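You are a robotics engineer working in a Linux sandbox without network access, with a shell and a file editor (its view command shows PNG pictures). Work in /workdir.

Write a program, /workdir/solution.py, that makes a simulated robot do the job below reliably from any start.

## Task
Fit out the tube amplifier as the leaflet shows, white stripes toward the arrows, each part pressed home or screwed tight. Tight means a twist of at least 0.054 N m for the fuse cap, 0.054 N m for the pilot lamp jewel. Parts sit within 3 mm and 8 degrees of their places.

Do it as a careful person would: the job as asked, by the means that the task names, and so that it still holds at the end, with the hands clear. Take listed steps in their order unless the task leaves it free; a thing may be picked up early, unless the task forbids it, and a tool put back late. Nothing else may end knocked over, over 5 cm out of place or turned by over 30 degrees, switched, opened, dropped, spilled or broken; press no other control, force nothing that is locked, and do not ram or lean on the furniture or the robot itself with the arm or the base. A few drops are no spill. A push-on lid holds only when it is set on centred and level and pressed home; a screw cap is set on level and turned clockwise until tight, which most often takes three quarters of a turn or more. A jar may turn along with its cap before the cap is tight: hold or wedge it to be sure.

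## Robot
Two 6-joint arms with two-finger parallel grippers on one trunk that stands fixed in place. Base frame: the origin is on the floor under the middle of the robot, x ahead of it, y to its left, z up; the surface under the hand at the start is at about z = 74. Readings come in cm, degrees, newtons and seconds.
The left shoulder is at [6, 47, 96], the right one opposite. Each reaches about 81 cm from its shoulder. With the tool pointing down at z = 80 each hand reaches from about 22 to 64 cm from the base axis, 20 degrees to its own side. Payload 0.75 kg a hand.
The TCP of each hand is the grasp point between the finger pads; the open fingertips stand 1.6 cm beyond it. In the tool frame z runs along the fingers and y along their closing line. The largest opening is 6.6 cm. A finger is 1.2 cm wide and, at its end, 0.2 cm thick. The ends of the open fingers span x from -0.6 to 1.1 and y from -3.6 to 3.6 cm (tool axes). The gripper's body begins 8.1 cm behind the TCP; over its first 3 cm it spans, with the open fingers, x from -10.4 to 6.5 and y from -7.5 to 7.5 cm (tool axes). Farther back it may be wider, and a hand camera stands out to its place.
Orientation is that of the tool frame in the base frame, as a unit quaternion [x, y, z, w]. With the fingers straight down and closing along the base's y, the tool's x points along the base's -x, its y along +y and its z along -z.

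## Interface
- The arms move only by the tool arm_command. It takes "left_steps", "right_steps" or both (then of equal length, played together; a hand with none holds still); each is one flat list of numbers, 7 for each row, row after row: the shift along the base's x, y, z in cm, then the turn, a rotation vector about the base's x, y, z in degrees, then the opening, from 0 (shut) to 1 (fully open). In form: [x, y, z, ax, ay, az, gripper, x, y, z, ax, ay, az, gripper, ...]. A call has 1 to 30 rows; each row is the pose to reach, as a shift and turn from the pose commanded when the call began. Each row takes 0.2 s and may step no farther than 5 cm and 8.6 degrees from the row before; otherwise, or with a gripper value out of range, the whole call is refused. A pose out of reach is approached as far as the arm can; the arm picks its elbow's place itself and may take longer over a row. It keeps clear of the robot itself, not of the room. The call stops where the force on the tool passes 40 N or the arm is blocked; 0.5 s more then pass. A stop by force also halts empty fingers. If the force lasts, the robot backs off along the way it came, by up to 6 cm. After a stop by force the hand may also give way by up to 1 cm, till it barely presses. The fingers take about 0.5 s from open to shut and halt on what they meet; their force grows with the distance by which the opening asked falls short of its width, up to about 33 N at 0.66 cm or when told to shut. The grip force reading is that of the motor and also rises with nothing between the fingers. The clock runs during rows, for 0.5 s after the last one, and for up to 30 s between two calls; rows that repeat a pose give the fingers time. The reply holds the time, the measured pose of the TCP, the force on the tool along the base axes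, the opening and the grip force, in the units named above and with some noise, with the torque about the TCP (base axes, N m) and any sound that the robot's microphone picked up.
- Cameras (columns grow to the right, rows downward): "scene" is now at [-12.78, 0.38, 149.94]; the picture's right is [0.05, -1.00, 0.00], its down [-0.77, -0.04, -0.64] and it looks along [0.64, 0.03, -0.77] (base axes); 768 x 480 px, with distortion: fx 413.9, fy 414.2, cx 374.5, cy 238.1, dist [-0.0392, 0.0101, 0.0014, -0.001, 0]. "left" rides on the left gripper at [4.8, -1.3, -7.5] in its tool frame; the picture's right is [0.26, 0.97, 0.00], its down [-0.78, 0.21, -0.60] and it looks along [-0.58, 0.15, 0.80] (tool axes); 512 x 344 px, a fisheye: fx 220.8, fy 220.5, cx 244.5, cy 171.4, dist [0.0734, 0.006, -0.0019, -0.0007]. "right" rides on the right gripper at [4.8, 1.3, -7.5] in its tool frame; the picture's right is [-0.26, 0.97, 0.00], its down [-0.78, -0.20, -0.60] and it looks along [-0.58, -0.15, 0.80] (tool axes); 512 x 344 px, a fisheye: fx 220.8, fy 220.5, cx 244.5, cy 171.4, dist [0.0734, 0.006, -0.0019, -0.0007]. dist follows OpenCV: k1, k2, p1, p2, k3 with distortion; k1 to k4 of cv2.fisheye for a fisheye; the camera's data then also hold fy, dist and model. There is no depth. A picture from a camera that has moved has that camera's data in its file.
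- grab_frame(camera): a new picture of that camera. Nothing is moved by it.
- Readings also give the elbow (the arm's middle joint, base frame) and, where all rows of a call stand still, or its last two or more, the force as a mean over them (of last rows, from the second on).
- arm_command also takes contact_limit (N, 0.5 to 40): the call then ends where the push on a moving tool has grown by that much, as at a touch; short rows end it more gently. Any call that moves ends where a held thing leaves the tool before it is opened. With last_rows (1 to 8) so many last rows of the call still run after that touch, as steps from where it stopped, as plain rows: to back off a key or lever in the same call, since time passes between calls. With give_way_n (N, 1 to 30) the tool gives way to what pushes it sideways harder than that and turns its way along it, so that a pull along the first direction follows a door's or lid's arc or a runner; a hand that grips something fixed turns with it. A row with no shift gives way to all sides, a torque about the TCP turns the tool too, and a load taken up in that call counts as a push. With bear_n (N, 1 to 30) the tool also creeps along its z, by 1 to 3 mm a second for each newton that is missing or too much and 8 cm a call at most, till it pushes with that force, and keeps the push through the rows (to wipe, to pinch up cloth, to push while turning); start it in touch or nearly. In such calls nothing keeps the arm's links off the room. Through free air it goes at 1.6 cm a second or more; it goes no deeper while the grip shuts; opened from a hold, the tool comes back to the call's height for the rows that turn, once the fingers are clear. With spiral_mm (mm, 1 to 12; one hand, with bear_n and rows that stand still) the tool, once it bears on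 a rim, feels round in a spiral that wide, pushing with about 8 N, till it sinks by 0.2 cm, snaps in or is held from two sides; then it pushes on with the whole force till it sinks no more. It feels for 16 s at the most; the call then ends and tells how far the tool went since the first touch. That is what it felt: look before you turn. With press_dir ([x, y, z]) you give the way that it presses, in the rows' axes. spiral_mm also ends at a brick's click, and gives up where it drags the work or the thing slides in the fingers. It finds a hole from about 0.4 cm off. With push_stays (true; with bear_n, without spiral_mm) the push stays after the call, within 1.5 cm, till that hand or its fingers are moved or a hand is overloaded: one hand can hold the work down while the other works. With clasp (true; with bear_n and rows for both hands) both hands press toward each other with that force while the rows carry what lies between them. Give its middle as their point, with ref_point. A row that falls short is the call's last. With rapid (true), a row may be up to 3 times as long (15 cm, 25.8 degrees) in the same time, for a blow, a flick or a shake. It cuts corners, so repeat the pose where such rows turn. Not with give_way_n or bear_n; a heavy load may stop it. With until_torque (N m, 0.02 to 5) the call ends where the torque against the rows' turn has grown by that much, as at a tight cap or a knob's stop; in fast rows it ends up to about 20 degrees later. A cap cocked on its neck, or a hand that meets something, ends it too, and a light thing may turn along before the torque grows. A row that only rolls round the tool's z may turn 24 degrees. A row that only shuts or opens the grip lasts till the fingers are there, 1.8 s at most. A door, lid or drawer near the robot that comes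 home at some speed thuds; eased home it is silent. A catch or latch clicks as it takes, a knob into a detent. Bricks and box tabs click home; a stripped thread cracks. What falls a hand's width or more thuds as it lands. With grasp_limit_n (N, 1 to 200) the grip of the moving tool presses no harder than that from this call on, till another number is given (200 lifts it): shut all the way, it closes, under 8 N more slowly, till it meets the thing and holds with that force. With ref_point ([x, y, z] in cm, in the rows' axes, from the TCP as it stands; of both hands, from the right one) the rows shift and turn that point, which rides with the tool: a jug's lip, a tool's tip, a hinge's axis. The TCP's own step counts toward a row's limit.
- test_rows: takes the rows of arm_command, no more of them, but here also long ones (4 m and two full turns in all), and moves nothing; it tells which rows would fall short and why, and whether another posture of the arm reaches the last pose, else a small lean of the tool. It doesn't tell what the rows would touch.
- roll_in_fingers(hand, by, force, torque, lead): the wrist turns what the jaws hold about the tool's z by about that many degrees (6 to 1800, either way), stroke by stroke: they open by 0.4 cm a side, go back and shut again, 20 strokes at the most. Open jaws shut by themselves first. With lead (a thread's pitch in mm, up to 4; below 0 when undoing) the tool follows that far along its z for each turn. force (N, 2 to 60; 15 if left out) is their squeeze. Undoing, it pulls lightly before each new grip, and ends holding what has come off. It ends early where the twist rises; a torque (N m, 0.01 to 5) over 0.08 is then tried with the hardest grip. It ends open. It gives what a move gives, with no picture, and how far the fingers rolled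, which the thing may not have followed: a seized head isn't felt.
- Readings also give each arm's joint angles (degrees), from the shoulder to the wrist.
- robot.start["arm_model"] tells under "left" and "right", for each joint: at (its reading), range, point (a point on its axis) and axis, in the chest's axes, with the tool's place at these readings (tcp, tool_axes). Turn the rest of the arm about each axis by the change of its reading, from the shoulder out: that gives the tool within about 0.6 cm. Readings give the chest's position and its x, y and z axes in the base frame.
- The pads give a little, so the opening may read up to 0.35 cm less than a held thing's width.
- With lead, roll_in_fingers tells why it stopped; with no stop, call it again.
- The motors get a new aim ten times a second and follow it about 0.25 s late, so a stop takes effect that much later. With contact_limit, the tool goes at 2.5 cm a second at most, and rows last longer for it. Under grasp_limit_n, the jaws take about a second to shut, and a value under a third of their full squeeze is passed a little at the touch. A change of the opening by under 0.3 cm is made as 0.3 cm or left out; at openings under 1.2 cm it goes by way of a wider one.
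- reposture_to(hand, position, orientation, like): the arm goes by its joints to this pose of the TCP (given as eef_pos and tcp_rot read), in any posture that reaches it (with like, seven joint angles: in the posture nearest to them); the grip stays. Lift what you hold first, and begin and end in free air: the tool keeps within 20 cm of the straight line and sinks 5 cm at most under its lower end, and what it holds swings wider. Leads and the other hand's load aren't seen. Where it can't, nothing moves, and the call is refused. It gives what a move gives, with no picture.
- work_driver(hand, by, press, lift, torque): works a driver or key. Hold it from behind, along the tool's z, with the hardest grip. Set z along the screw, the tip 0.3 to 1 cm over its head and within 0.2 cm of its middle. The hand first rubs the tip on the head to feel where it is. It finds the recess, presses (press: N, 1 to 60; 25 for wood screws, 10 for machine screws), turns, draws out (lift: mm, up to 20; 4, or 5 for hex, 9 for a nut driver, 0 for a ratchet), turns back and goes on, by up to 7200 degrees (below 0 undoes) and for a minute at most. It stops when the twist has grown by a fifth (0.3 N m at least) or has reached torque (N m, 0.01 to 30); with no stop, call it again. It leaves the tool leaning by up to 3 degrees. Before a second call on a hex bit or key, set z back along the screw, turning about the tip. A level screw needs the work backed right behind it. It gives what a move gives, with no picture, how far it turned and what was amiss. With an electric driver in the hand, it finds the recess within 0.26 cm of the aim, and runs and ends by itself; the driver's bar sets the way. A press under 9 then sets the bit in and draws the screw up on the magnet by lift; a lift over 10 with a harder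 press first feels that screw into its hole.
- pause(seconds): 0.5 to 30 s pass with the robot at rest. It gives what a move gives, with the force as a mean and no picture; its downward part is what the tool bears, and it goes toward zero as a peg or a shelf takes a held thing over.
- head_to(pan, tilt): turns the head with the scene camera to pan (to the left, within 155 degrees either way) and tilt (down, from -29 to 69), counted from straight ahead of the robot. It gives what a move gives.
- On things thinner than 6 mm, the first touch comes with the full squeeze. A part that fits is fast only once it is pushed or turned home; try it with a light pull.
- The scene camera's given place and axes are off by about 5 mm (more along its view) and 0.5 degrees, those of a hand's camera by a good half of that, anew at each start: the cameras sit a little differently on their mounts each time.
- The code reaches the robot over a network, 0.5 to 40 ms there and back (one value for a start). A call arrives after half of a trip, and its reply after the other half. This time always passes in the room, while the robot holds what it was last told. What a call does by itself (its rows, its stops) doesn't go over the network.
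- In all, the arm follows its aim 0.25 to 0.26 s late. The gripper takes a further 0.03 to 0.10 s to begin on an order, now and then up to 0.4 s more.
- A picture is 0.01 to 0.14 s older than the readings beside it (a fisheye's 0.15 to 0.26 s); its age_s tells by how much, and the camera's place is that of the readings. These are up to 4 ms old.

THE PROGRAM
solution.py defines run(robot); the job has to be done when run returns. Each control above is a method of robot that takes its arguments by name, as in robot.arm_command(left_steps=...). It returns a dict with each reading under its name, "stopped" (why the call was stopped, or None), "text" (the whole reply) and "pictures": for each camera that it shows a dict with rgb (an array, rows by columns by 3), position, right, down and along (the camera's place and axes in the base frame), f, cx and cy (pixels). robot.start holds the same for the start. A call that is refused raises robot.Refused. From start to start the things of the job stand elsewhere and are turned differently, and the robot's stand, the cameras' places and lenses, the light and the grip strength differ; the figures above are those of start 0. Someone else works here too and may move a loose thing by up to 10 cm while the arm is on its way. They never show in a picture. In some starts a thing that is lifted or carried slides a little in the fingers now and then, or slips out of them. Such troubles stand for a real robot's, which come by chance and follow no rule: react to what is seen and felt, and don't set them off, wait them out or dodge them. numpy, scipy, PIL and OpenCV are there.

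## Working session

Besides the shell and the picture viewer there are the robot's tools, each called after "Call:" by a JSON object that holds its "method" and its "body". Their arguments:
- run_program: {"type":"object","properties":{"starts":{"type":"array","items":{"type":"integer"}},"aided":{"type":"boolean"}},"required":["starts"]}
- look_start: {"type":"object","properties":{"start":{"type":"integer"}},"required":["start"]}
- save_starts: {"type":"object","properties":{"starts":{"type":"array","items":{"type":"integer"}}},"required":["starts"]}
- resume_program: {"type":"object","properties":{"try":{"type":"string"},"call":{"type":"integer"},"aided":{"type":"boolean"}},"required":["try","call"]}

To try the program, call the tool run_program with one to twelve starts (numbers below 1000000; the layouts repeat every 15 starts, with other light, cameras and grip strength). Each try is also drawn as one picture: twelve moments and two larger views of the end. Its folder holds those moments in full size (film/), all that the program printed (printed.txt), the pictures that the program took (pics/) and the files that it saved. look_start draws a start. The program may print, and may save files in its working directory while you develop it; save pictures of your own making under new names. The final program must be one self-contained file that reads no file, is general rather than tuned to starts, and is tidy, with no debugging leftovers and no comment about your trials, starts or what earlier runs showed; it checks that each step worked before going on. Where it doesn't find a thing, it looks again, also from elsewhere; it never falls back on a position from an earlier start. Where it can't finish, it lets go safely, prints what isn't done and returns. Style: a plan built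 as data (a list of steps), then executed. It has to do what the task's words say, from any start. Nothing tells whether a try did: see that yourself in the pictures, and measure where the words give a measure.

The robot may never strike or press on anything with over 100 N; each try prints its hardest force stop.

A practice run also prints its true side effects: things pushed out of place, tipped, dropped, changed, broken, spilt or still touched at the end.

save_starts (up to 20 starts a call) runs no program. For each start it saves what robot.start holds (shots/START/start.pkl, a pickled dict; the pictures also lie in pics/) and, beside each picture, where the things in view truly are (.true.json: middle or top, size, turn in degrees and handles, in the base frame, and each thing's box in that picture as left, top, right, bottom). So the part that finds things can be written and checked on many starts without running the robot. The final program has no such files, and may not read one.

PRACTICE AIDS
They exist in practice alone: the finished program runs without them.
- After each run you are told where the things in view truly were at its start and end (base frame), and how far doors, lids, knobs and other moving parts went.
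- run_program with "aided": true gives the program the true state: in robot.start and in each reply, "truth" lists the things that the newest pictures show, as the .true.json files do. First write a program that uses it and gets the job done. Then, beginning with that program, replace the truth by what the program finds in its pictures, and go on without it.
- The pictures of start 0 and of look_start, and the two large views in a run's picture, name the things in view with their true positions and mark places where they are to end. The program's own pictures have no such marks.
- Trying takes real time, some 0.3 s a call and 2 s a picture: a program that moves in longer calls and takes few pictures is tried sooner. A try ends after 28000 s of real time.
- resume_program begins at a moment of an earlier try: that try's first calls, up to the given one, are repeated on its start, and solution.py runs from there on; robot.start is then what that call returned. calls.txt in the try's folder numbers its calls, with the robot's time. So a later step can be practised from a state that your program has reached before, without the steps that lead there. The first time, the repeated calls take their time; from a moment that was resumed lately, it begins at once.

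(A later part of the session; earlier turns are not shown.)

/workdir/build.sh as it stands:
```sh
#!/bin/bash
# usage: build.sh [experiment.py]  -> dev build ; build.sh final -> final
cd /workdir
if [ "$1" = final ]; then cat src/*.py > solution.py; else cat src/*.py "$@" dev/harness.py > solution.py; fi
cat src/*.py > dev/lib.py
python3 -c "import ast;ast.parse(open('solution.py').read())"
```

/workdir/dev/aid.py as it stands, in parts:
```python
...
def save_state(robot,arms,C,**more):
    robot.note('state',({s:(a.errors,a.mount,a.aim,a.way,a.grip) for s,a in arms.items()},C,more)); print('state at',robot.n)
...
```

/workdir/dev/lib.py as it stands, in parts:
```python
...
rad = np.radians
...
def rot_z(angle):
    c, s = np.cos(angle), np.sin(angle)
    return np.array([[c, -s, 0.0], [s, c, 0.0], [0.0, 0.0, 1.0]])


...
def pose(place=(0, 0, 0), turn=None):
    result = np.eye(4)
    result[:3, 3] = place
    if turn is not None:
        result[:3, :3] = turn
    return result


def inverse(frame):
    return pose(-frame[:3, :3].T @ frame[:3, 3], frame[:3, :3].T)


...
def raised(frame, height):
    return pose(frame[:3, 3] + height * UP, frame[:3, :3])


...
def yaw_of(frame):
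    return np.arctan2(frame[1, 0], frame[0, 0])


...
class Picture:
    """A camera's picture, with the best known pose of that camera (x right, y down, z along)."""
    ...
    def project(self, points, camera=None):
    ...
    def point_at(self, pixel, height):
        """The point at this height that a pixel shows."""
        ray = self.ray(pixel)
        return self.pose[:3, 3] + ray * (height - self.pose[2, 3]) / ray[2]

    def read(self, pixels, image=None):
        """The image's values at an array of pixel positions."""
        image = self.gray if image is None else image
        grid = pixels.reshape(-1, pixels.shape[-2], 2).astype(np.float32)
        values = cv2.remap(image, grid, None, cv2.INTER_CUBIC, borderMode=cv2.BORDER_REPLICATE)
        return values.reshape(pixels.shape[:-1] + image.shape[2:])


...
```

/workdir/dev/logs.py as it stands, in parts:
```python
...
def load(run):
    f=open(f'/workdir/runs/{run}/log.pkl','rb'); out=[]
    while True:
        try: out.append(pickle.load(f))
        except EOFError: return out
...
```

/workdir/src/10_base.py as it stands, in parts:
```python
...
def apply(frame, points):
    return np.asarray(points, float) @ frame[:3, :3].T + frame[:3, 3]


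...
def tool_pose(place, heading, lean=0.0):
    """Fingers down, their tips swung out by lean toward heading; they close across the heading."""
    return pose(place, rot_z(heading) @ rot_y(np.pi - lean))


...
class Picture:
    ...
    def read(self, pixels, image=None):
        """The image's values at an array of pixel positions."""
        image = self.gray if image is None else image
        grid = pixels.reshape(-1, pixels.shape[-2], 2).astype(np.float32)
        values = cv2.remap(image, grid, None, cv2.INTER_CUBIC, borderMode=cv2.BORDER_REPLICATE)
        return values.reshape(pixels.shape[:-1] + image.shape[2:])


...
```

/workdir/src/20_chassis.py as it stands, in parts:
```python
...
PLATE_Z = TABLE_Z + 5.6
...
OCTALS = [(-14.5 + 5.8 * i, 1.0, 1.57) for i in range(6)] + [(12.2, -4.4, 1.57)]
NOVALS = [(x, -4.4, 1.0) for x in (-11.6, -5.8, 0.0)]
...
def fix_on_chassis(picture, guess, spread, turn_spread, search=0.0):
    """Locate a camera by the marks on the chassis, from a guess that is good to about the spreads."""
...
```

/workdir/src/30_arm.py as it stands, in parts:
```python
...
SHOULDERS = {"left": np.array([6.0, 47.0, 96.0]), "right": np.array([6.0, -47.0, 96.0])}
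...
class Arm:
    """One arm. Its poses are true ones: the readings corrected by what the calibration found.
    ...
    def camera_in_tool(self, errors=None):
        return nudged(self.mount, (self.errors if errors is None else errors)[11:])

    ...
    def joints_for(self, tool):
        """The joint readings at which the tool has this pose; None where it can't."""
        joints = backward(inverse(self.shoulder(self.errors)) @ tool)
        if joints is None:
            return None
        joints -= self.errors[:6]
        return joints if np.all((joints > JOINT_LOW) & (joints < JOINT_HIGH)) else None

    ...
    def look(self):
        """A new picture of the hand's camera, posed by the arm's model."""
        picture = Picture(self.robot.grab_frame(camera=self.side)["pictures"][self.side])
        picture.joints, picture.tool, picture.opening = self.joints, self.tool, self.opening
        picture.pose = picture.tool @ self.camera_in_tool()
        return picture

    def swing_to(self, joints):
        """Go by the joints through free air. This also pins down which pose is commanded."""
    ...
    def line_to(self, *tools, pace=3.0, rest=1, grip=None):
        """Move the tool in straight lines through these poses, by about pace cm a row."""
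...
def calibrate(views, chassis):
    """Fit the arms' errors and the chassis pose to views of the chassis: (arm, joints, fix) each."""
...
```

View /workdir/v/a.png

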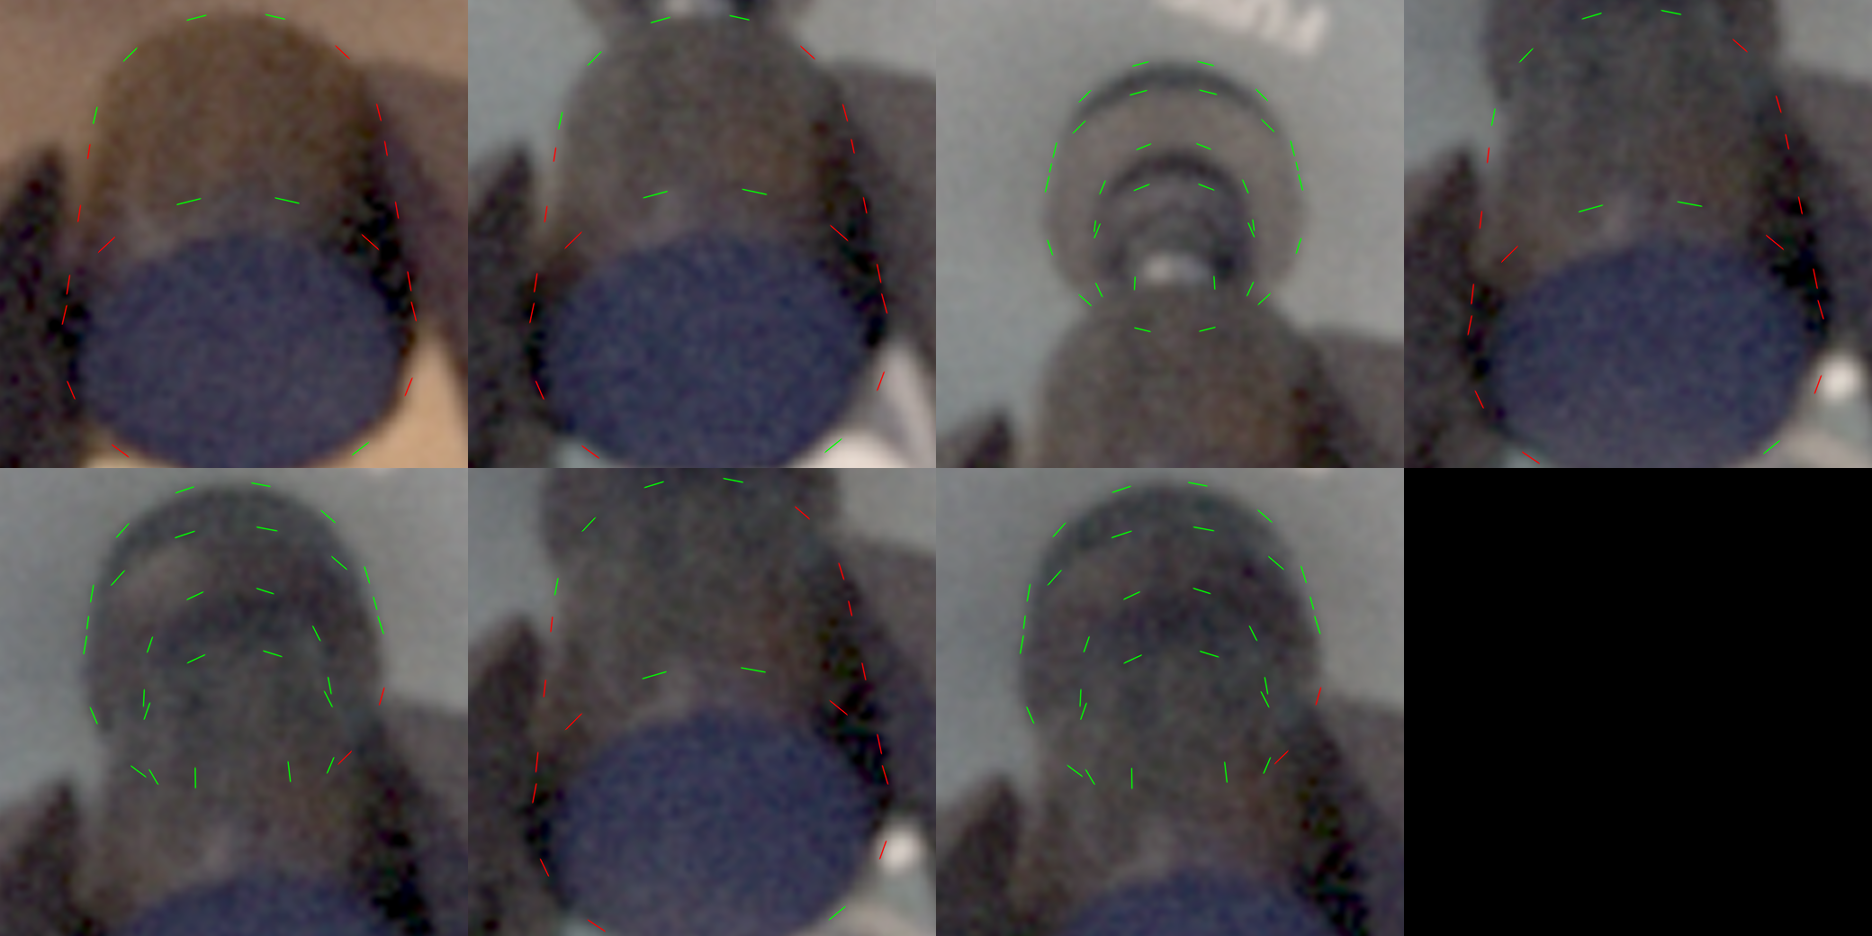

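```bash
cd /workdir
cat >> src/20_chassis.py <<'E'
def plan_view(picture, height, corner, size, step):
    """The picture as it lies on a level plane; rows run along x, columns along y."""
    x, y = np.meshgrid(*[corner[i] + step * np.arange(round(size[i] / step)) for i in (0, 1)], indexing="ij")
    return picture.read(picture.project(np.stack([x, y, height + 0 * x], -1)), picture.rgb)


def find_chassis(picture):
    """The chassis pose, from the pattern of its white sockets in the scene picture; None if unseen."""
    corner, step = np.array([20.0, -45.0]), 0.25
    light = np.log(plan_view(picture, PLATE_Z + 1.3, corner, (70, 90), step).min(axis=2) + 15)
    blobs = np.clip(cv2.GaussianBlur(light, (0, 0), 0.8 / step) - cv2.GaussianBlur(light, (0, 0), 2 / step), -1, 0.3)
    frame, score = best_placing([(blobs, place) for place in OCTALS + NOVALS], corner, step, rad(np.arange(0, 360, 2)))
    if score < 0.12:
        return None
    frame = raised(frame, PLATE_Z)
    fix = fix_on_chassis(picture, inverse(frame) @ picture.pose, 0.7, rad(1.1))
    if fix is None:
        return None
    found = picture.pose @ inverse(fix.camera)
    return pose([*picture.point_at(picture.project(found[:3, 3]), PLATE_Z)[:2], PLATE_Z], rot_z(yaw_of(found)))


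def best_placing(members, corner, step, yaws):
    """The level pose at which a pattern of places, each with its own score map, has the best mean score."""
    best = (None, -np.inf)
    for yaw in yaws:
        total = 0
        for scores, place in members:
            rows, columns = rot_z(yaw)[:2, :2] @ place[:2] / step
            total = total + cv2.warpAffine(scores, np.array([[1, 0, -columns], [0, 1, -rows]]), scores.shape[::-1])
        peak = np.unravel_index(np.argmax(total), total.shape)
        if total[peak] / len(members) > best[1]:
            best = pose([*(corner + step * np.array(peak)), 0], rot_z(yaw)), total[peak] / len(members)
    return best


E
./build.sh dev/aid.py dev/e10.py; python3 - <<'E'
import sys; sys.path.insert(0,'dev')
from logs import *
import json,time,lib
for s in range(15):
    st=pickle.load(open(f'shots/{s}/start.pkl','rb')); p=Picture(st['pictures']['scene'])
    tr=json.load(open(glob.glob(f'shots/{s}/pics/*scene.true.json')[0])); 
    tr=tr if isinstance(tr,list) else tr.get('things',tr)
    t=[t for t in tr if 'chassis' in t['name']][0]
    t0=time.time(); C=find_chassis(p)
    print(s,None if C is None else (C[:2,3]-t['centre'][:2],round(np.degrees(yaw_of(C))-t['yaw'],1)),round(time.time()-t0,2))
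E
```

```text
0 (array([0.99, 0.88]), np.float64(0.4)) 0.58
1 (array([0.32, 1.72]), np.float64(0.9)) 0.73
2 (array([-0.3 ,  1.14]), np.float64(0.5)) 0.59
3 (array([ 1.02, -0.9 ]), np.float64(-0.9)) 1.11
4 (array([-0.78,  0.95]), np.float64(0.3)) 0.57
5 (array([-0.03, -0.69]), np.float64(-0.1)) 0.75
6 (array([-0.13,  0.01]), np.float64(-1.1)) 1.07
7 (array([-0.39, -0.15]), np.float64(-0.0)) 0.95
8 (array([-0.81, -0.22]), np.float64(0.1)) 0.59
9 (array([0.59, 0.44]), np.float64(-0.9)) 0.75
10 (array([ 1.07, -0.8 ]), np.float64(-1.0)) 0.97
11 (array([ 0.4 , -0.18]), np.float64(-0.6)) 1.21
12 (array([1.22, 0.8 ]), np.float64(0.6)) 1.21
13 None 0.87
14 None 0.52/workdir/dev/lib.py:283: RuntimeWarning: invalid value encountered in log
  light = np.log(plan_view(picture, PLATE_Z + 1.3, corner, (70, 90), step).min(axis=2) + 15)
```

```bash
cd /workdir && python3 - <<'E'
s=open('src/10_base.py').read()
s=s.replace("        return values.reshape(pixels.shape[:-1] + image.shape[2:])","        return np.maximum(values, 0).reshape(pixels.shape[:-1] + image.shape[2:])")
open('src/10_base.py','w').write(s)
s=open('src/30_arm.py').read()
s=s.replace("""        picture.pose = picture.tool @ self.camera_in_tool()
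""","""        picture.pose = picture.tool @ self.camera_in_tool()
        picture.hands = [(picture.tool, picture.opening)]
""")
open('src/30_arm.py','w').write(s)
E
cat > dev/e13.py <<'E'
def run(robot):
    arms={s:Arm(robot,s) for s in SHOULDERS}
    for a in arms.values(): a.swing_to(a.joints_for(tool_pose([25,a.sign*50,105],0)))
    robot.head_to(pan=0,tilt=48)
    sc=Picture(robot.grab_frame(camera='scene')['pictures']['scene']); C=find_chassis(sc); print(C[:3,3],np.degrees(yaw_of(C)))
    views=[]
    for a in arms.values():
        s=a.sign; a.line_to(tool_pose([42,s*24,99],0,rad(15)))
        for (x,y,z),hd,ln in [((-10,-6,15),20,10),((-8,-7,12),55,5),((-4,-9,11),45,35),((-13,-6,12),-10,30),((-16,-4,12),30,-10),((-15,-6,11),75,20),((-8,-9,9),10,10),((-12,-8,15),35,40)]:
            T=tool_pose(apply(C,[s*x,y,z]),-s*rad(hd),rad(ln))
            while a.joints_for(T) is None: T[:2,3]+=(SHOULDERS[a.side]-T[:3,3])[:2]*0.02
            a.line_to(T,rest=2); p=a.look()
            f=fix_on_chassis(p,inverse(C)@p.pose,1.0,rad(3),3.5 if sum(v[0] is a for v in views)==0 else 2)
            if f: views.append((a,p.joints,f)); C=calibrate(views,C)
            else: print('no fix',a.side,x,y,z)
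        for (x,y,z),hd,ln in [((50,34,92),-10,10),((44,42,90),-20,30),((42,26,90),15,30),((36,34,92),0,-10),((34,20,90),-20,0)]:
            a.line_to(tool_pose([x,s*y,z],s*rad(hd),rad(ln)),rest=2); a.look()
        a.line_to(tool_pose([25,s*50,105],0))
    print(C[:3,3],np.degrees(yaw_of(C)),len(views))
    robot.grab_frame(camera='scene')
    save_state(robot,arms,C)
E
./build.sh dev/aid.py dev/e13.py
```

```text
(no output)
```

Call:
{"method": "run_program", "body": {"starts": [45,46,47,48,50,51,52,53], "aided": true}}

```text
start 45: the program ran to its end; ended at 83 s after 61 calls; force stops 0; side effects: none; picture: runs/019_start45/film.png
truly, at the start (base frame, cm): amplifier chassis middle [47.4, 8.9, 80.1], turned -89.0 degrees; power tube middle [66.8, 47.5, 80.2], turned -79.0 degrees; power tube middle [65.8, 41.1, 80.2], turned -134.0 degrees; power tube middle [64.9, 34.8, 80.2], turned -99.0 degrees; power tube middle [60.8, 48.4, 80.2], turned -44.0 degrees; rectifier tube middle [69.7, -23.5, 81.0], turned -111.0 degrees; plug-in capacitor middle [69.3, -16.7, 79.2], turned -56.0 degrees; plug-in capacitor middle [70.1, -29.7, 79.2], turned -136.0 degrees; preamp tube middle [59.9, 42.0, 78.3], turned -119.0 degrees; tube shield middle [28.8, 26.9, 77.1], turned -113.0 degrees; control knob middle [34.4, -13.6, 75.0], turned -103.0 degrees; preamp tube middle [58.9, 35.7, 78.3], turned -59.0 degrees; tube shield middle [46.5, 42.5, 77.1], turned -65.0 degrees; control knob middle [53.8, -27.0, 75.0], turned -65.0 degrees; preamp tube middle [53.4, 36.5, 78.3], turned -89.0 degrees; tube shield middle [42.9, 31.2, 77.1], turned -113.0 degrees
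truly, at the end (base frame, cm): amplifier chassis middle [47.4, 8.9, 80.1], turned -89.0 degrees; power tube middle [66.8, 47.5, 80.2], turned -79.0 degrees; power tube middle [65.8, 41.1, 80.2], turned -134.0 degrees; power tube middle [64.9, 34.8, 80.2], turned -99.0 degrees; power tube middle [60.8, 48.4, 80.2], turned -44.0 degrees; rectifier tube middle [69.7, -23.5, 81.0], turned -111.0 degrees; plug-in capacitor middle [69.3, -16.7, 79.2], turned -56.0 degrees; plug-in capacitor middle [70.1, -29.7, 79.2], turned -136.0 degrees; preamp tube middle [59.9, 42.0, 78.3], turned -119.0 degrees; tube shield middle [28.8, 26.9, 77.1], turned -113.0 degrees; control knob middle [34.4, -13.6, 75.0], turned -103.0 degrees; preamp tube middle [58.9, 35.7, 78.3], turned -59.0 degrees; tube shield middle [46.5, 42.5, 77.1], turned -65.0 degrees; control knob middle [53.8, -27.0, 75.0], turned -65.0 degrees; preamp tube middle [53.4, 36.5, 78.3], turned -89.0 degrees; tube shield middle [42.9, 31.2, 77.1], turned -113.0 degrees
[48.4   8.27 79.6 ] -89.02619036883847
[47.21  8.89 79.6 ] -89.19154857028009 16
state at 61
real time 104, cpu 6, calls 61

start 46: the program ran to its end; ended at 85 s after 61 calls; force stops 0; side effects: none; picture: runs/019_start46/film.png
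truly, at the start (base frame, cm): amplifier chassis middle [55.1, 1.3, 80.1], turned -90.0 degrees; glass fuse middle [61.2, -31.1, 76.0], turned -95.0 degrees; power tube middle [62.0, 37.1, 80.2], turned -69.0 degrees; power tube middle [62.1, 30.7, 80.2], turned -124.0 degrees; power tube middle [62.3, 24.3, 80.2], turned -89.0 degrees; power tube middle [56.0, 36.9, 80.2], turned -34.0 degrees; rectifier tube middle [66.6, -35.0, 81.0], turned -120.0 degrees; plug-in capacitor middle [67.2, -28.2, 79.2], turned -65.0 degrees; plug-in capacitor middle [66.0, -41.1, 79.2], turned -145.0 degrees; preamp tube middle [56.1, 30.5, 78.3], turned -109.0 degrees; tube shield middle [32.4, 12.0, 77.1], turned -125.0 degrees; control knob middle [34.2, -19.8, 75.0], turned -114.0 degrees; preamp tube middle [56.3, 24.1, 78.3], turned -49.0 degrees; tube shield middle [35.6, 20.4, 77.1], turned -74.0 degrees; control knob middle [52.9, -32.1, 75.0], turned -124.0 degrees; preamp tube middle [50.7, 24.0, 78.3], turned -79.0 degrees
truly, at the end (base frame, cm): amplifier chassis middle [55.1, 1.3, 80.1], turned -90.0 degrees; power tube middle [62.0, 37.1, 80.2], turned -69.0 degrees; power tube middle [62.1, 30.7, 80.2], turned -124.0 degrees; power tube middle [62.3, 24.3, 80.2], turned -89.0 degrees; power tube middle [56.0, 36.9, 80.2], turned -34.0 degrees; rectifier tube middle [66.6, -35.0, 81.0], turned -120.0 degrees; plug-in capacitor middle [67.2, -28.2, 79.2], turned -65.0 degrees; plug-in capacitor middle [66.0, -41.1, 79.2], turned -145.0 degrees; preamp tube middle [56.1, 30.5, 78.3], turned -109.0 degrees; tube shield middle [32.4, 12.0, 77.1], turned -125.0 degrees; control knob middle [34.2, -19.8, 75.0], turned -114.0 degrees; preamp tube middle [56.3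, 24.1, 78.3], turned -49.0 degrees; tube shield middle [35.6, 20.4, 77.1], turned -74.0 degrees; control knob middle [52.9, -32.1, 75.0], turned -124.0 degrees; preamp tube middle [50.7, 24.0, 78.3], turned -79.0 degrees; tube shield middle [29.8, 25.0, 77.1], turned -98.0 degrees
[55.19  0.33 79.6 ] -89.86615751742927
[55.05  1.1  79.6 ] -89.97450717407091 16
state at 61
real time 107, cpu 6, calls 61

start 47: the program ran to its end; ended at 82 s after 61 calls; force stops 0; side effects: none; picture: runs/019_start47/film.png
truly, at the start (base frame, cm): amplifier chassis middle [55.7, 9.6, 80.1], turned -84.0 degrees; power tube middle [65.2, 48.9, 80.2], turned -90.0 degrees; power tube middle [63.0, 42.9, 80.2], turned -145.0 degrees; power tube middle [60.8, 36.9, 80.2], turned -110.0 degrees; power tube middle [59.6, 51.0, 80.2], turned -55.0 degrees; rectifier tube middle [67.1, -25.9, 81.0], turned -124.0 degrees; plug-in capacitor middle [68.2, -19.2, 79.2], turned -69.0 degrees; plug-in capacitor middle [66.1, -32.0, 79.2], turned -149.0 degrees; preamp tube middle [57.4, 45.0, 78.3], turned -130.0 degrees; tube shield middle [31.3, 26.9, 77.1], turned -89.0 degrees; control knob middle [29.6, -8.5, 75.0], turned -93.0 degrees; preamp tube middle [55.2, 38.9, 78.3], turned -70.0 degrees; tube shield middle [37.3, 33.5, 77.1], turned -96.0 degrees; control knob middle [28.7, -15.3, 75.0], turned -65.0 degrees; preamp tube middle [49.9, 40.8, 78.3], turned -100.0 degrees; tube shield middle [32.2, 44.4, 77.1], turned -59.0 degrees
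truly, at the end (base frame, cm): amplifier chassis middle [55.7, 9.6, 80.1], turned -84.0 degrees; power tube middle [65.2, 48.9, 80.2], turned -90.0 degrees; power tube middle [63.0, 42.9, 80.2], turned -145.0 degrees; power tube middle [60.8, 36.9, 80.2], turned -110.0 degrees; power tube middle [59.6, 51.0, 80.2], turned -55.0 degrees; rectifier tube middle [67.1, -25.9, 81.0], turned -124.0 degrees; plug-in capacitor middle [68.2, -19.2, 79.2], turned -69.0 degrees; plug-in capacitor middle [66.1, -32.0, 79.2], turned -149.0 degrees; preamp tube middle [57.4, 45.0, 78.3], turned -130.0 degrees; tube shield middle [31.3, 26.9, 77.1], turned -89.0 degrees; control knob middle [29.6, -8.5, 75.0], turned -93.0 degrees; preamp tube middle [55.2, 38.9, 78.3], turned -70.0 degrees; tube shield middle [37.3, 33.5, 77.1], turned -96.0 degrees; control knob middle [28.7, -15.3, 75.0], turned -65.0 degrees; preamp tube middle [49.9, 40.8, 78.3], turned -100.0 degrees; tube shield middle [32.2, 44.4, 77.1], turned -59.0 degrees
[55.62 10.23 79.6 ] -84.17809190370562
[55.44  9.17 79.6 ] -84.87885209435994 16
state at 61
real time 102, cpu 6, calls 61

start 48: the program ran to its end; ended at 82 s after 61 calls; force stops 0; side effects: none; picture: runs/019_start48/film.png
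truly, at the start (base frame, cm): amplifier chassis middle [50.4, -0.7, 80.1], turned -77.0 degrees; glass fuse middle [53.5, -28.7, 76.0], turned -95.0 degrees; power tube middle [59.4, 40.9, 80.2], turned -73.0 degrees; power tube middle [59.0, 34.5, 80.2], turned -128.0 degrees; power tube middle [58.7, 28.2, 80.2], turned -93.0 degrees; power tube middle [53.4, 41.3, 80.2], turned -38.0 degrees; rectifier tube middle [58.9, -32.5, 81.0], turned -120.0 degrees; plug-in capacitor middle [59.4, -25.8, 79.2], turned -65.0 degrees; plug-in capacitor middle [58.3, -38.7, 79.2], turned -145.0 degrees; preamp tube middle [53.0, 34.9, 78.3], turned -113.0 degrees; tube shield middle [30.5, 19.2, 77.1], turned -59.0 degrees; control knob middle [29.0, -13.0, 75.0], turned -74.0 degrees; preamp tube middle [52.7, 28.5, 78.3], turned -53.0 degrees; tube shield middle [39.2, 25.5, 77.1], turned -85.0 degrees; control knob middle [38.5, -27.4, 75.0], turned -88.0 degrees; preamp tube middle [47.1, 28.8, 78.3], turned -83.0 degrees
truly, at the end (base frame, cm): amplifier chassis middle [50.4, -0.7, 80.1], turned -77.0 degrees; power tube middle [59.4, 40.9, 80.2], turned -73.0 degrees; power tube middle [59.0, 34.5, 80.2], turned -128.0 degrees; power tube middle [58.7, 28.2, 80.2], turned -93.0 degrees; power tube middle [53.4, 41.3, 80.2], turned -38.0 degrees; rectifier tube middle [58.9, -32.5, 81.0], turned -120.0 degrees; plug-in capacitor middle [59.4, -25.8, 79.2], turned -65.0 degrees; plug-in capacitor middle [58.3, -38.7, 79.2], turned -145.0 degrees; preamp tube middle [53.0, 34.9, 78.3], turned -113.0 degrees; tube shield middle [30.5, 19.2, 77.1], turned -59.0 degrees; control knob middle [29.0, -13.0, 75.0], turned -74.0 degrees; preamp tube middle [52.7, 28.5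, 78.3], turned -53.0 degrees; tube shield middle [39.2, 25.5, 77.1], turned -85.0 degrees; control knob middle [38.5, -27.4, 75.0], turned -88.0 degrees; preamp tube middle [47.1, 28.8, 78.3], turned -83.0 degrees; tube shield middle [30.8, 34.4, 77.1], turned -74.0 degrees
[49.94 -0.32 79.6 ] -76.7271030899523
[49.83 -0.54 79.6 ] -76.93868600686767 16
state at 61
real time 102, cpu 5, calls 61

start 50: the program ran to its end; ended at 82 s after 61 calls; force stops 0; side effects: none; picture: runs/019_start50/film.png
truly, at the start (base frame, cm): amplifier chassis middle [51.3, -0.8, 80.1], turned -92.0 degrees; power tube middle [57.3, 43.2, 80.2], turned -35.0 degrees; power tube middle [61.0, 38.0, 80.2], turned -90.0 degrees; power tube middle [64.6, 32.8, 80.2], turned -55.0 degrees; power tube middle [52.4, 39.8, 80.2], turned 0.0 degrees; rectifier tube middle [64.4, -34.6, 81.0], turned -109.0 degrees; plug-in capacitor middle [63.6, -27.9, 79.2], turned -54.0 degrees; plug-in capacitor middle [65.0, -40.8, 79.2], turned -134.0 degrees; preamp tube middle [56.1, 34.6, 78.3], turned -75.0 degrees; tube shield middle [38.0, 22.9, 77.1], turned -98.0 degrees; control knob middle [31.4, -23.4, 75.0], turned -125.0 degrees; preamp tube middle [59.7, 29.3, 78.3], turned -15.0 degrees; tube shield middle [37.3, 28.4, 77.1], turned -115.0 degrees; control knob middle [39.8, -31.1, 75.0], turned -86.0 degrees; preamp tube middle [55.2, 26.1, 78.3], turned -45.0 degrees; tube shield middle [28.3, 23.1, 77.1], turned -84.0 degrees
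truly, at the end (base frame, cm): amplifier chassis middle [51.3, -0.8, 80.1], turned -92.0 degrees; power tube middle [57.3, 43.2, 80.2], turned -35.0 degrees; power tube middle [61.0, 38.0, 80.2], turned -90.0 degrees; power tube middle [64.6, 32.8, 80.2], turned -55.0 degrees; power tube middle [52.4, 39.8, 80.2], turned 0.0 degrees; rectifier tube middle [64.4, -34.6, 81.0], turned -109.0 degrees; plug-in capacitor middle [63.6, -27.9, 79.2], turned -54.0 degrees; plug-in capacitor middle [65.0, -40.8, 79.2], turned -134.0 degrees; preamp tube middle [56.1, 34.6, 78.3], turned -75.0 degrees; tube shield middle [38.0, 22.9, 77.1], turned -98.0 degrees; control knob middle [31.4, -23.4, 75.0], turned -125.0 degrees; preamp tube middle [59.7, 29.3, 78.3], turned -15.0 degrees; tube shield middle [37.3, 28.4, 77.1], turned -115.0 degrees; control knob middle [39.8, -31.1, 75.0], turned -86.0 degrees; preamp tube middle [55.2, 26.1, 78.3], turned -45.0 degrees; tube shield middle [28.3, 23.1, 77.1], turned -84.0 degrees
[51.36 -0.42 79.6 ] -91.07775241127234
[51.38 -0.74 79.6 ] -91.71375487357426 16
state at 61
real time 97, cpu 6, calls 61

start 51: the program ran to its end; ended at 83 s after 61 calls; force stops 0; side effects: none; picture: runs/019_start51/film.png
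truly, at the start (base frame, cm): amplifier chassis middle [49.9, -1.2, 80.1], turned -86.0 degrees; glass fuse middle [58.1, -28.3, 76.0], turned -91.0 degrees; power tube middle [59.1, 40.5, 80.2], turned -47.0 degrees; power tube middle [61.5, 34.6, 80.2], turned -102.0 degrees; power tube middle [64.0, 28.7, 80.2], turned -67.0 degrees; power tube middle [53.5, 38.2, 80.2], turned -12.0 degrees; rectifier tube middle [63.8, -31.8, 81.0], turned -116.0 degrees; plug-in capacitor middle [63.9, -25.0, 79.2], turned -61.0 degrees; plug-in capacitor middle [63.7, -38.0, 79.2], turned -141.0 degrees; preamp tube middle [56.0, 32.3, 78.3], turned -87.0 degrees; tube shield middle [36.1, 21.7, 77.1], turned -81.0 degrees; control knob middle [42.3, -24.6, 75.0], turned -105.0 degrees; preamp tube middle [58.5, 26.4, 78.3], turned -27.0 degrees; tube shield middle [40.0, 27.7, 77.1], turned -119.0 degrees; control knob middle [50.3, -34.9, 75.0], turned -113.0 degrees; preamp tube middle [53.3, 24.3, 78.3], turned -57.0 degrees
truly, at the end (base frame, cm): amplifier chassis middle [49.9, -1.2, 80.1], turned -86.0 degrees; power tube middle [59.1, 40.5, 80.2], turned -47.0 degrees; power tube middle [61.5, 34.6, 80.2], turned -102.0 degrees; power tube middle [64.0, 28.7, 80.2], turned -67.0 degrees; power tube middle [53.5, 38.2, 80.2], turned -12.0 degrees; rectifier tube middle [63.8, -31.8, 81.0], turned -116.0 degrees; plug-in capacitor middle [63.9, -25.0, 79.2], turned -61.0 degrees; plug-in capacitor middle [63.7, -38.0, 79.2], turned -141.0 degrees; preamp tube middle [56.0, 32.3, 78.3], turned -87.0 degrees; tube shield middle [36.1, 21.7, 77.1], turned -81.0 degrees; control knob middle [42.3, -24.6, 75.0], turned -105.0 degrees; preamp tube middle [58.5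, 26.4, 78.3], turned -27.0 degrees; tube shield middle [40.0, 27.7, 77.1], turned -119.0 degrees; control knob middle [50.3, -34.9, 75.0], turned -113.0 degrees; preamp tube middle [53.3, 24.3, 78.3], turned -57.0 degrees; tube shield middle [29.7, 22.7, 77.1], turned -55.0 degrees
[50.25 -0.99 79.6 ] -85.53491458944808
[50.01 -0.8  79.6 ] -85.59187772356302 16
state at 61
real time 107, cpu 6, calls 61

start 52: the program ran to its end; ended at 84 s after 61 calls; force stops 0; side effects: none; picture: runs/019_start52/film.png
truly, at the start (base frame, cm): amplifier chassis middle [49.9, -0.5, 80.1], turned -90.0 degrees; power tube middle [64.6, 40.2, 80.2], turned -57.0 degrees; power tube middle [66.0, 33.9, 80.2], turned -112.0 degrees; power tube middle [67.4, 27.7, 80.2], turned -77.0 degrees; power tube middle [58.7, 38.8, 80.2], turned -22.0 degrees; rectifier tube middle [62.0, -35.3, 81.0], turned -110.0 degrees; plug-in capacitor middle [61.4, -28.5, 79.2], turned -55.0 degrees; plug-in capacitor middle [62.5, -41.4, 79.2], turned -135.0 degrees; preamp tube middle [60.2, 32.6, 78.3], turned -97.0 degrees; tube shield middle [38.2, 21.9, 77.1], turned -101.0 degrees; control knob middle [48.1, -22.3, 75.0], turned -109.0 degrees; preamp tube middle [61.6, 26.4, 78.3], turned -37.0 degrees; tube shield middle [39.2, 26.7, 77.1], turned -86.0 degrees; control knob middle [32.8, -19.8, 75.0], turned -81.0 degrees; preamp tube middle [56.1, 25.1, 78.3], turned -67.0 degrees; tube shield middle [46.3, 34.9, 77.1], turned -56.0 degrees
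truly, at the end (base frame, cm): amplifier chassis middle [49.9, -0.5, 80.1], turned -90.0 degrees; power tube middle [64.6, 40.2, 80.2], turned -57.0 degrees; power tube middle [66.0, 33.9, 80.2], turned -112.0 degrees; power tube middle [67.4, 27.7, 80.2], turned -77.0 degrees; power tube middle [58.7, 38.8, 80.2], turned -22.0 degrees; rectifier tube middle [62.0, -35.3, 81.0], turned -110.0 degrees; plug-in capacitor middle [61.4, -28.5, 79.2], turned -55.0 degrees; plug-in capacitor middle [62.5, -41.4, 79.2], turned -135.0 degrees; preamp tube middle [60.2, 32.6, 78.3], turned -97.0 degrees; tube shield middle [38.2, 21.9, 77.1], turned -101.0 degrees; control knob middle [48.1, -22.3, 75.0], turned -109.0 degrees; preamp tube middle [61.6, 26.4, 78.3], turned -37.0 degrees; tube shield middle [39.2, 26.7, 77.1], turned -86.0 degrees; control knob middle [32.8, -19.8, 75.0], turned -81.0 degrees; preamp tube middle [56.1, 25.1, 78.3], turned -67.0 degrees; tube shield middle [46.3, 34.9, 77.1], turned -56.0 degrees
[48.66 -0.23 79.6 ] -90.38800179584513
[49.16 -0.8  79.6 ] -90.72392496145656 16
state at 61
real time 98, cpu 6, calls 61

start 53: the program ran to its end; ended at 83 s after 61 calls; force stops 0; side effects: none; picture: runs/019_start53/film.png
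truly, at the start (base frame, cm): amplifier chassis middle [48.9, 0.3, 80.1], turned -88.0 degrees; power tube middle [70.0, 39.1, 80.2], turned -77.0 degrees; power tube middle [69.1, 32.8, 80.2], turned -132.0 degrees; power tube middle [68.3, 26.5, 80.2], turned -97.0 degrees; power tube middle [64.0, 39.9, 80.2], turned -42.0 degrees; rectifier tube middle [62.0, -31.6, 81.0], turned -88.0 degrees; plug-in capacitor middle [58.9, -25.6, 79.2], turned -33.0 degrees; plug-in capacitor middle [64.7, -37.2, 79.2], turned -113.0 degrees; preamp tube middle [63.2, 33.6, 78.3], turned -117.0 degrees; tube shield middle [43.3, 22.1, 77.1], turned -66.0 degrees; control knob middle [38.0, -23.3, 75.0], turned -96.0 degrees; preamp tube middle [62.4, 27.2, 78.3], turned -57.0 degrees; tube shield middle [40.4, 27.5, 77.1], turned -88.0 degrees; control knob middle [43.6, -22.8, 75.0], turned -122.0 degrees; preamp tube middle [56.8, 28.0, 78.3], turned -87.0 degrees; tube shield middle [31.9, 30.4, 77.1], turned -95.0 degrees
truly, at the end (base frame, cm): amplifier chassis middle [48.9, 0.3, 80.1], turned -88.0 degrees; power tube middle [70.0, 39.1, 80.2], turned -77.0 degrees; power tube middle [69.1, 32.8, 80.2], turned -132.0 degrees; power tube middle [68.3, 26.5, 80.2], turned -97.0 degrees; power tube middle [64.0, 39.9, 80.2], turned -42.0 degrees; rectifier tube middle [62.0, -31.6, 81.0], turned -88.0 degrees; plug-in capacitor middle [58.9, -25.6, 79.2], turned -33.0 degrees; plug-in capacitor middle [64.7, -37.2, 79.2], turned -113.0 degrees; preamp tube middle [63.2, 33.6, 78.3], turned -117.0 degrees; tube shield middle [43.3, 22.1, 77.1], turned -66.0 degrees; control knob middle [38.0, -23.3, 75.0], turned -96.0 degrees; preamp tube middle [62.4, 27.2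, 78.3], turned -57.0 degrees; tube shield middle [40.4, 27.5, 77.1], turned -88.0 degrees; control knob middle [43.6, -22.8, 75.0], turned -122.0 degrees; preamp tube middle [56.8, 28.0, 78.3], turned -87.0 degrees; tube shield middle [31.9, 30.4, 77.1], turned -95.0 degrees
[48.77  0.63 79.6 ] -87.40624923831798
[48.09  0.77 79.6 ] -87.19399441514138 16
state at 61
real time 108, cpu 6, calls 61
```

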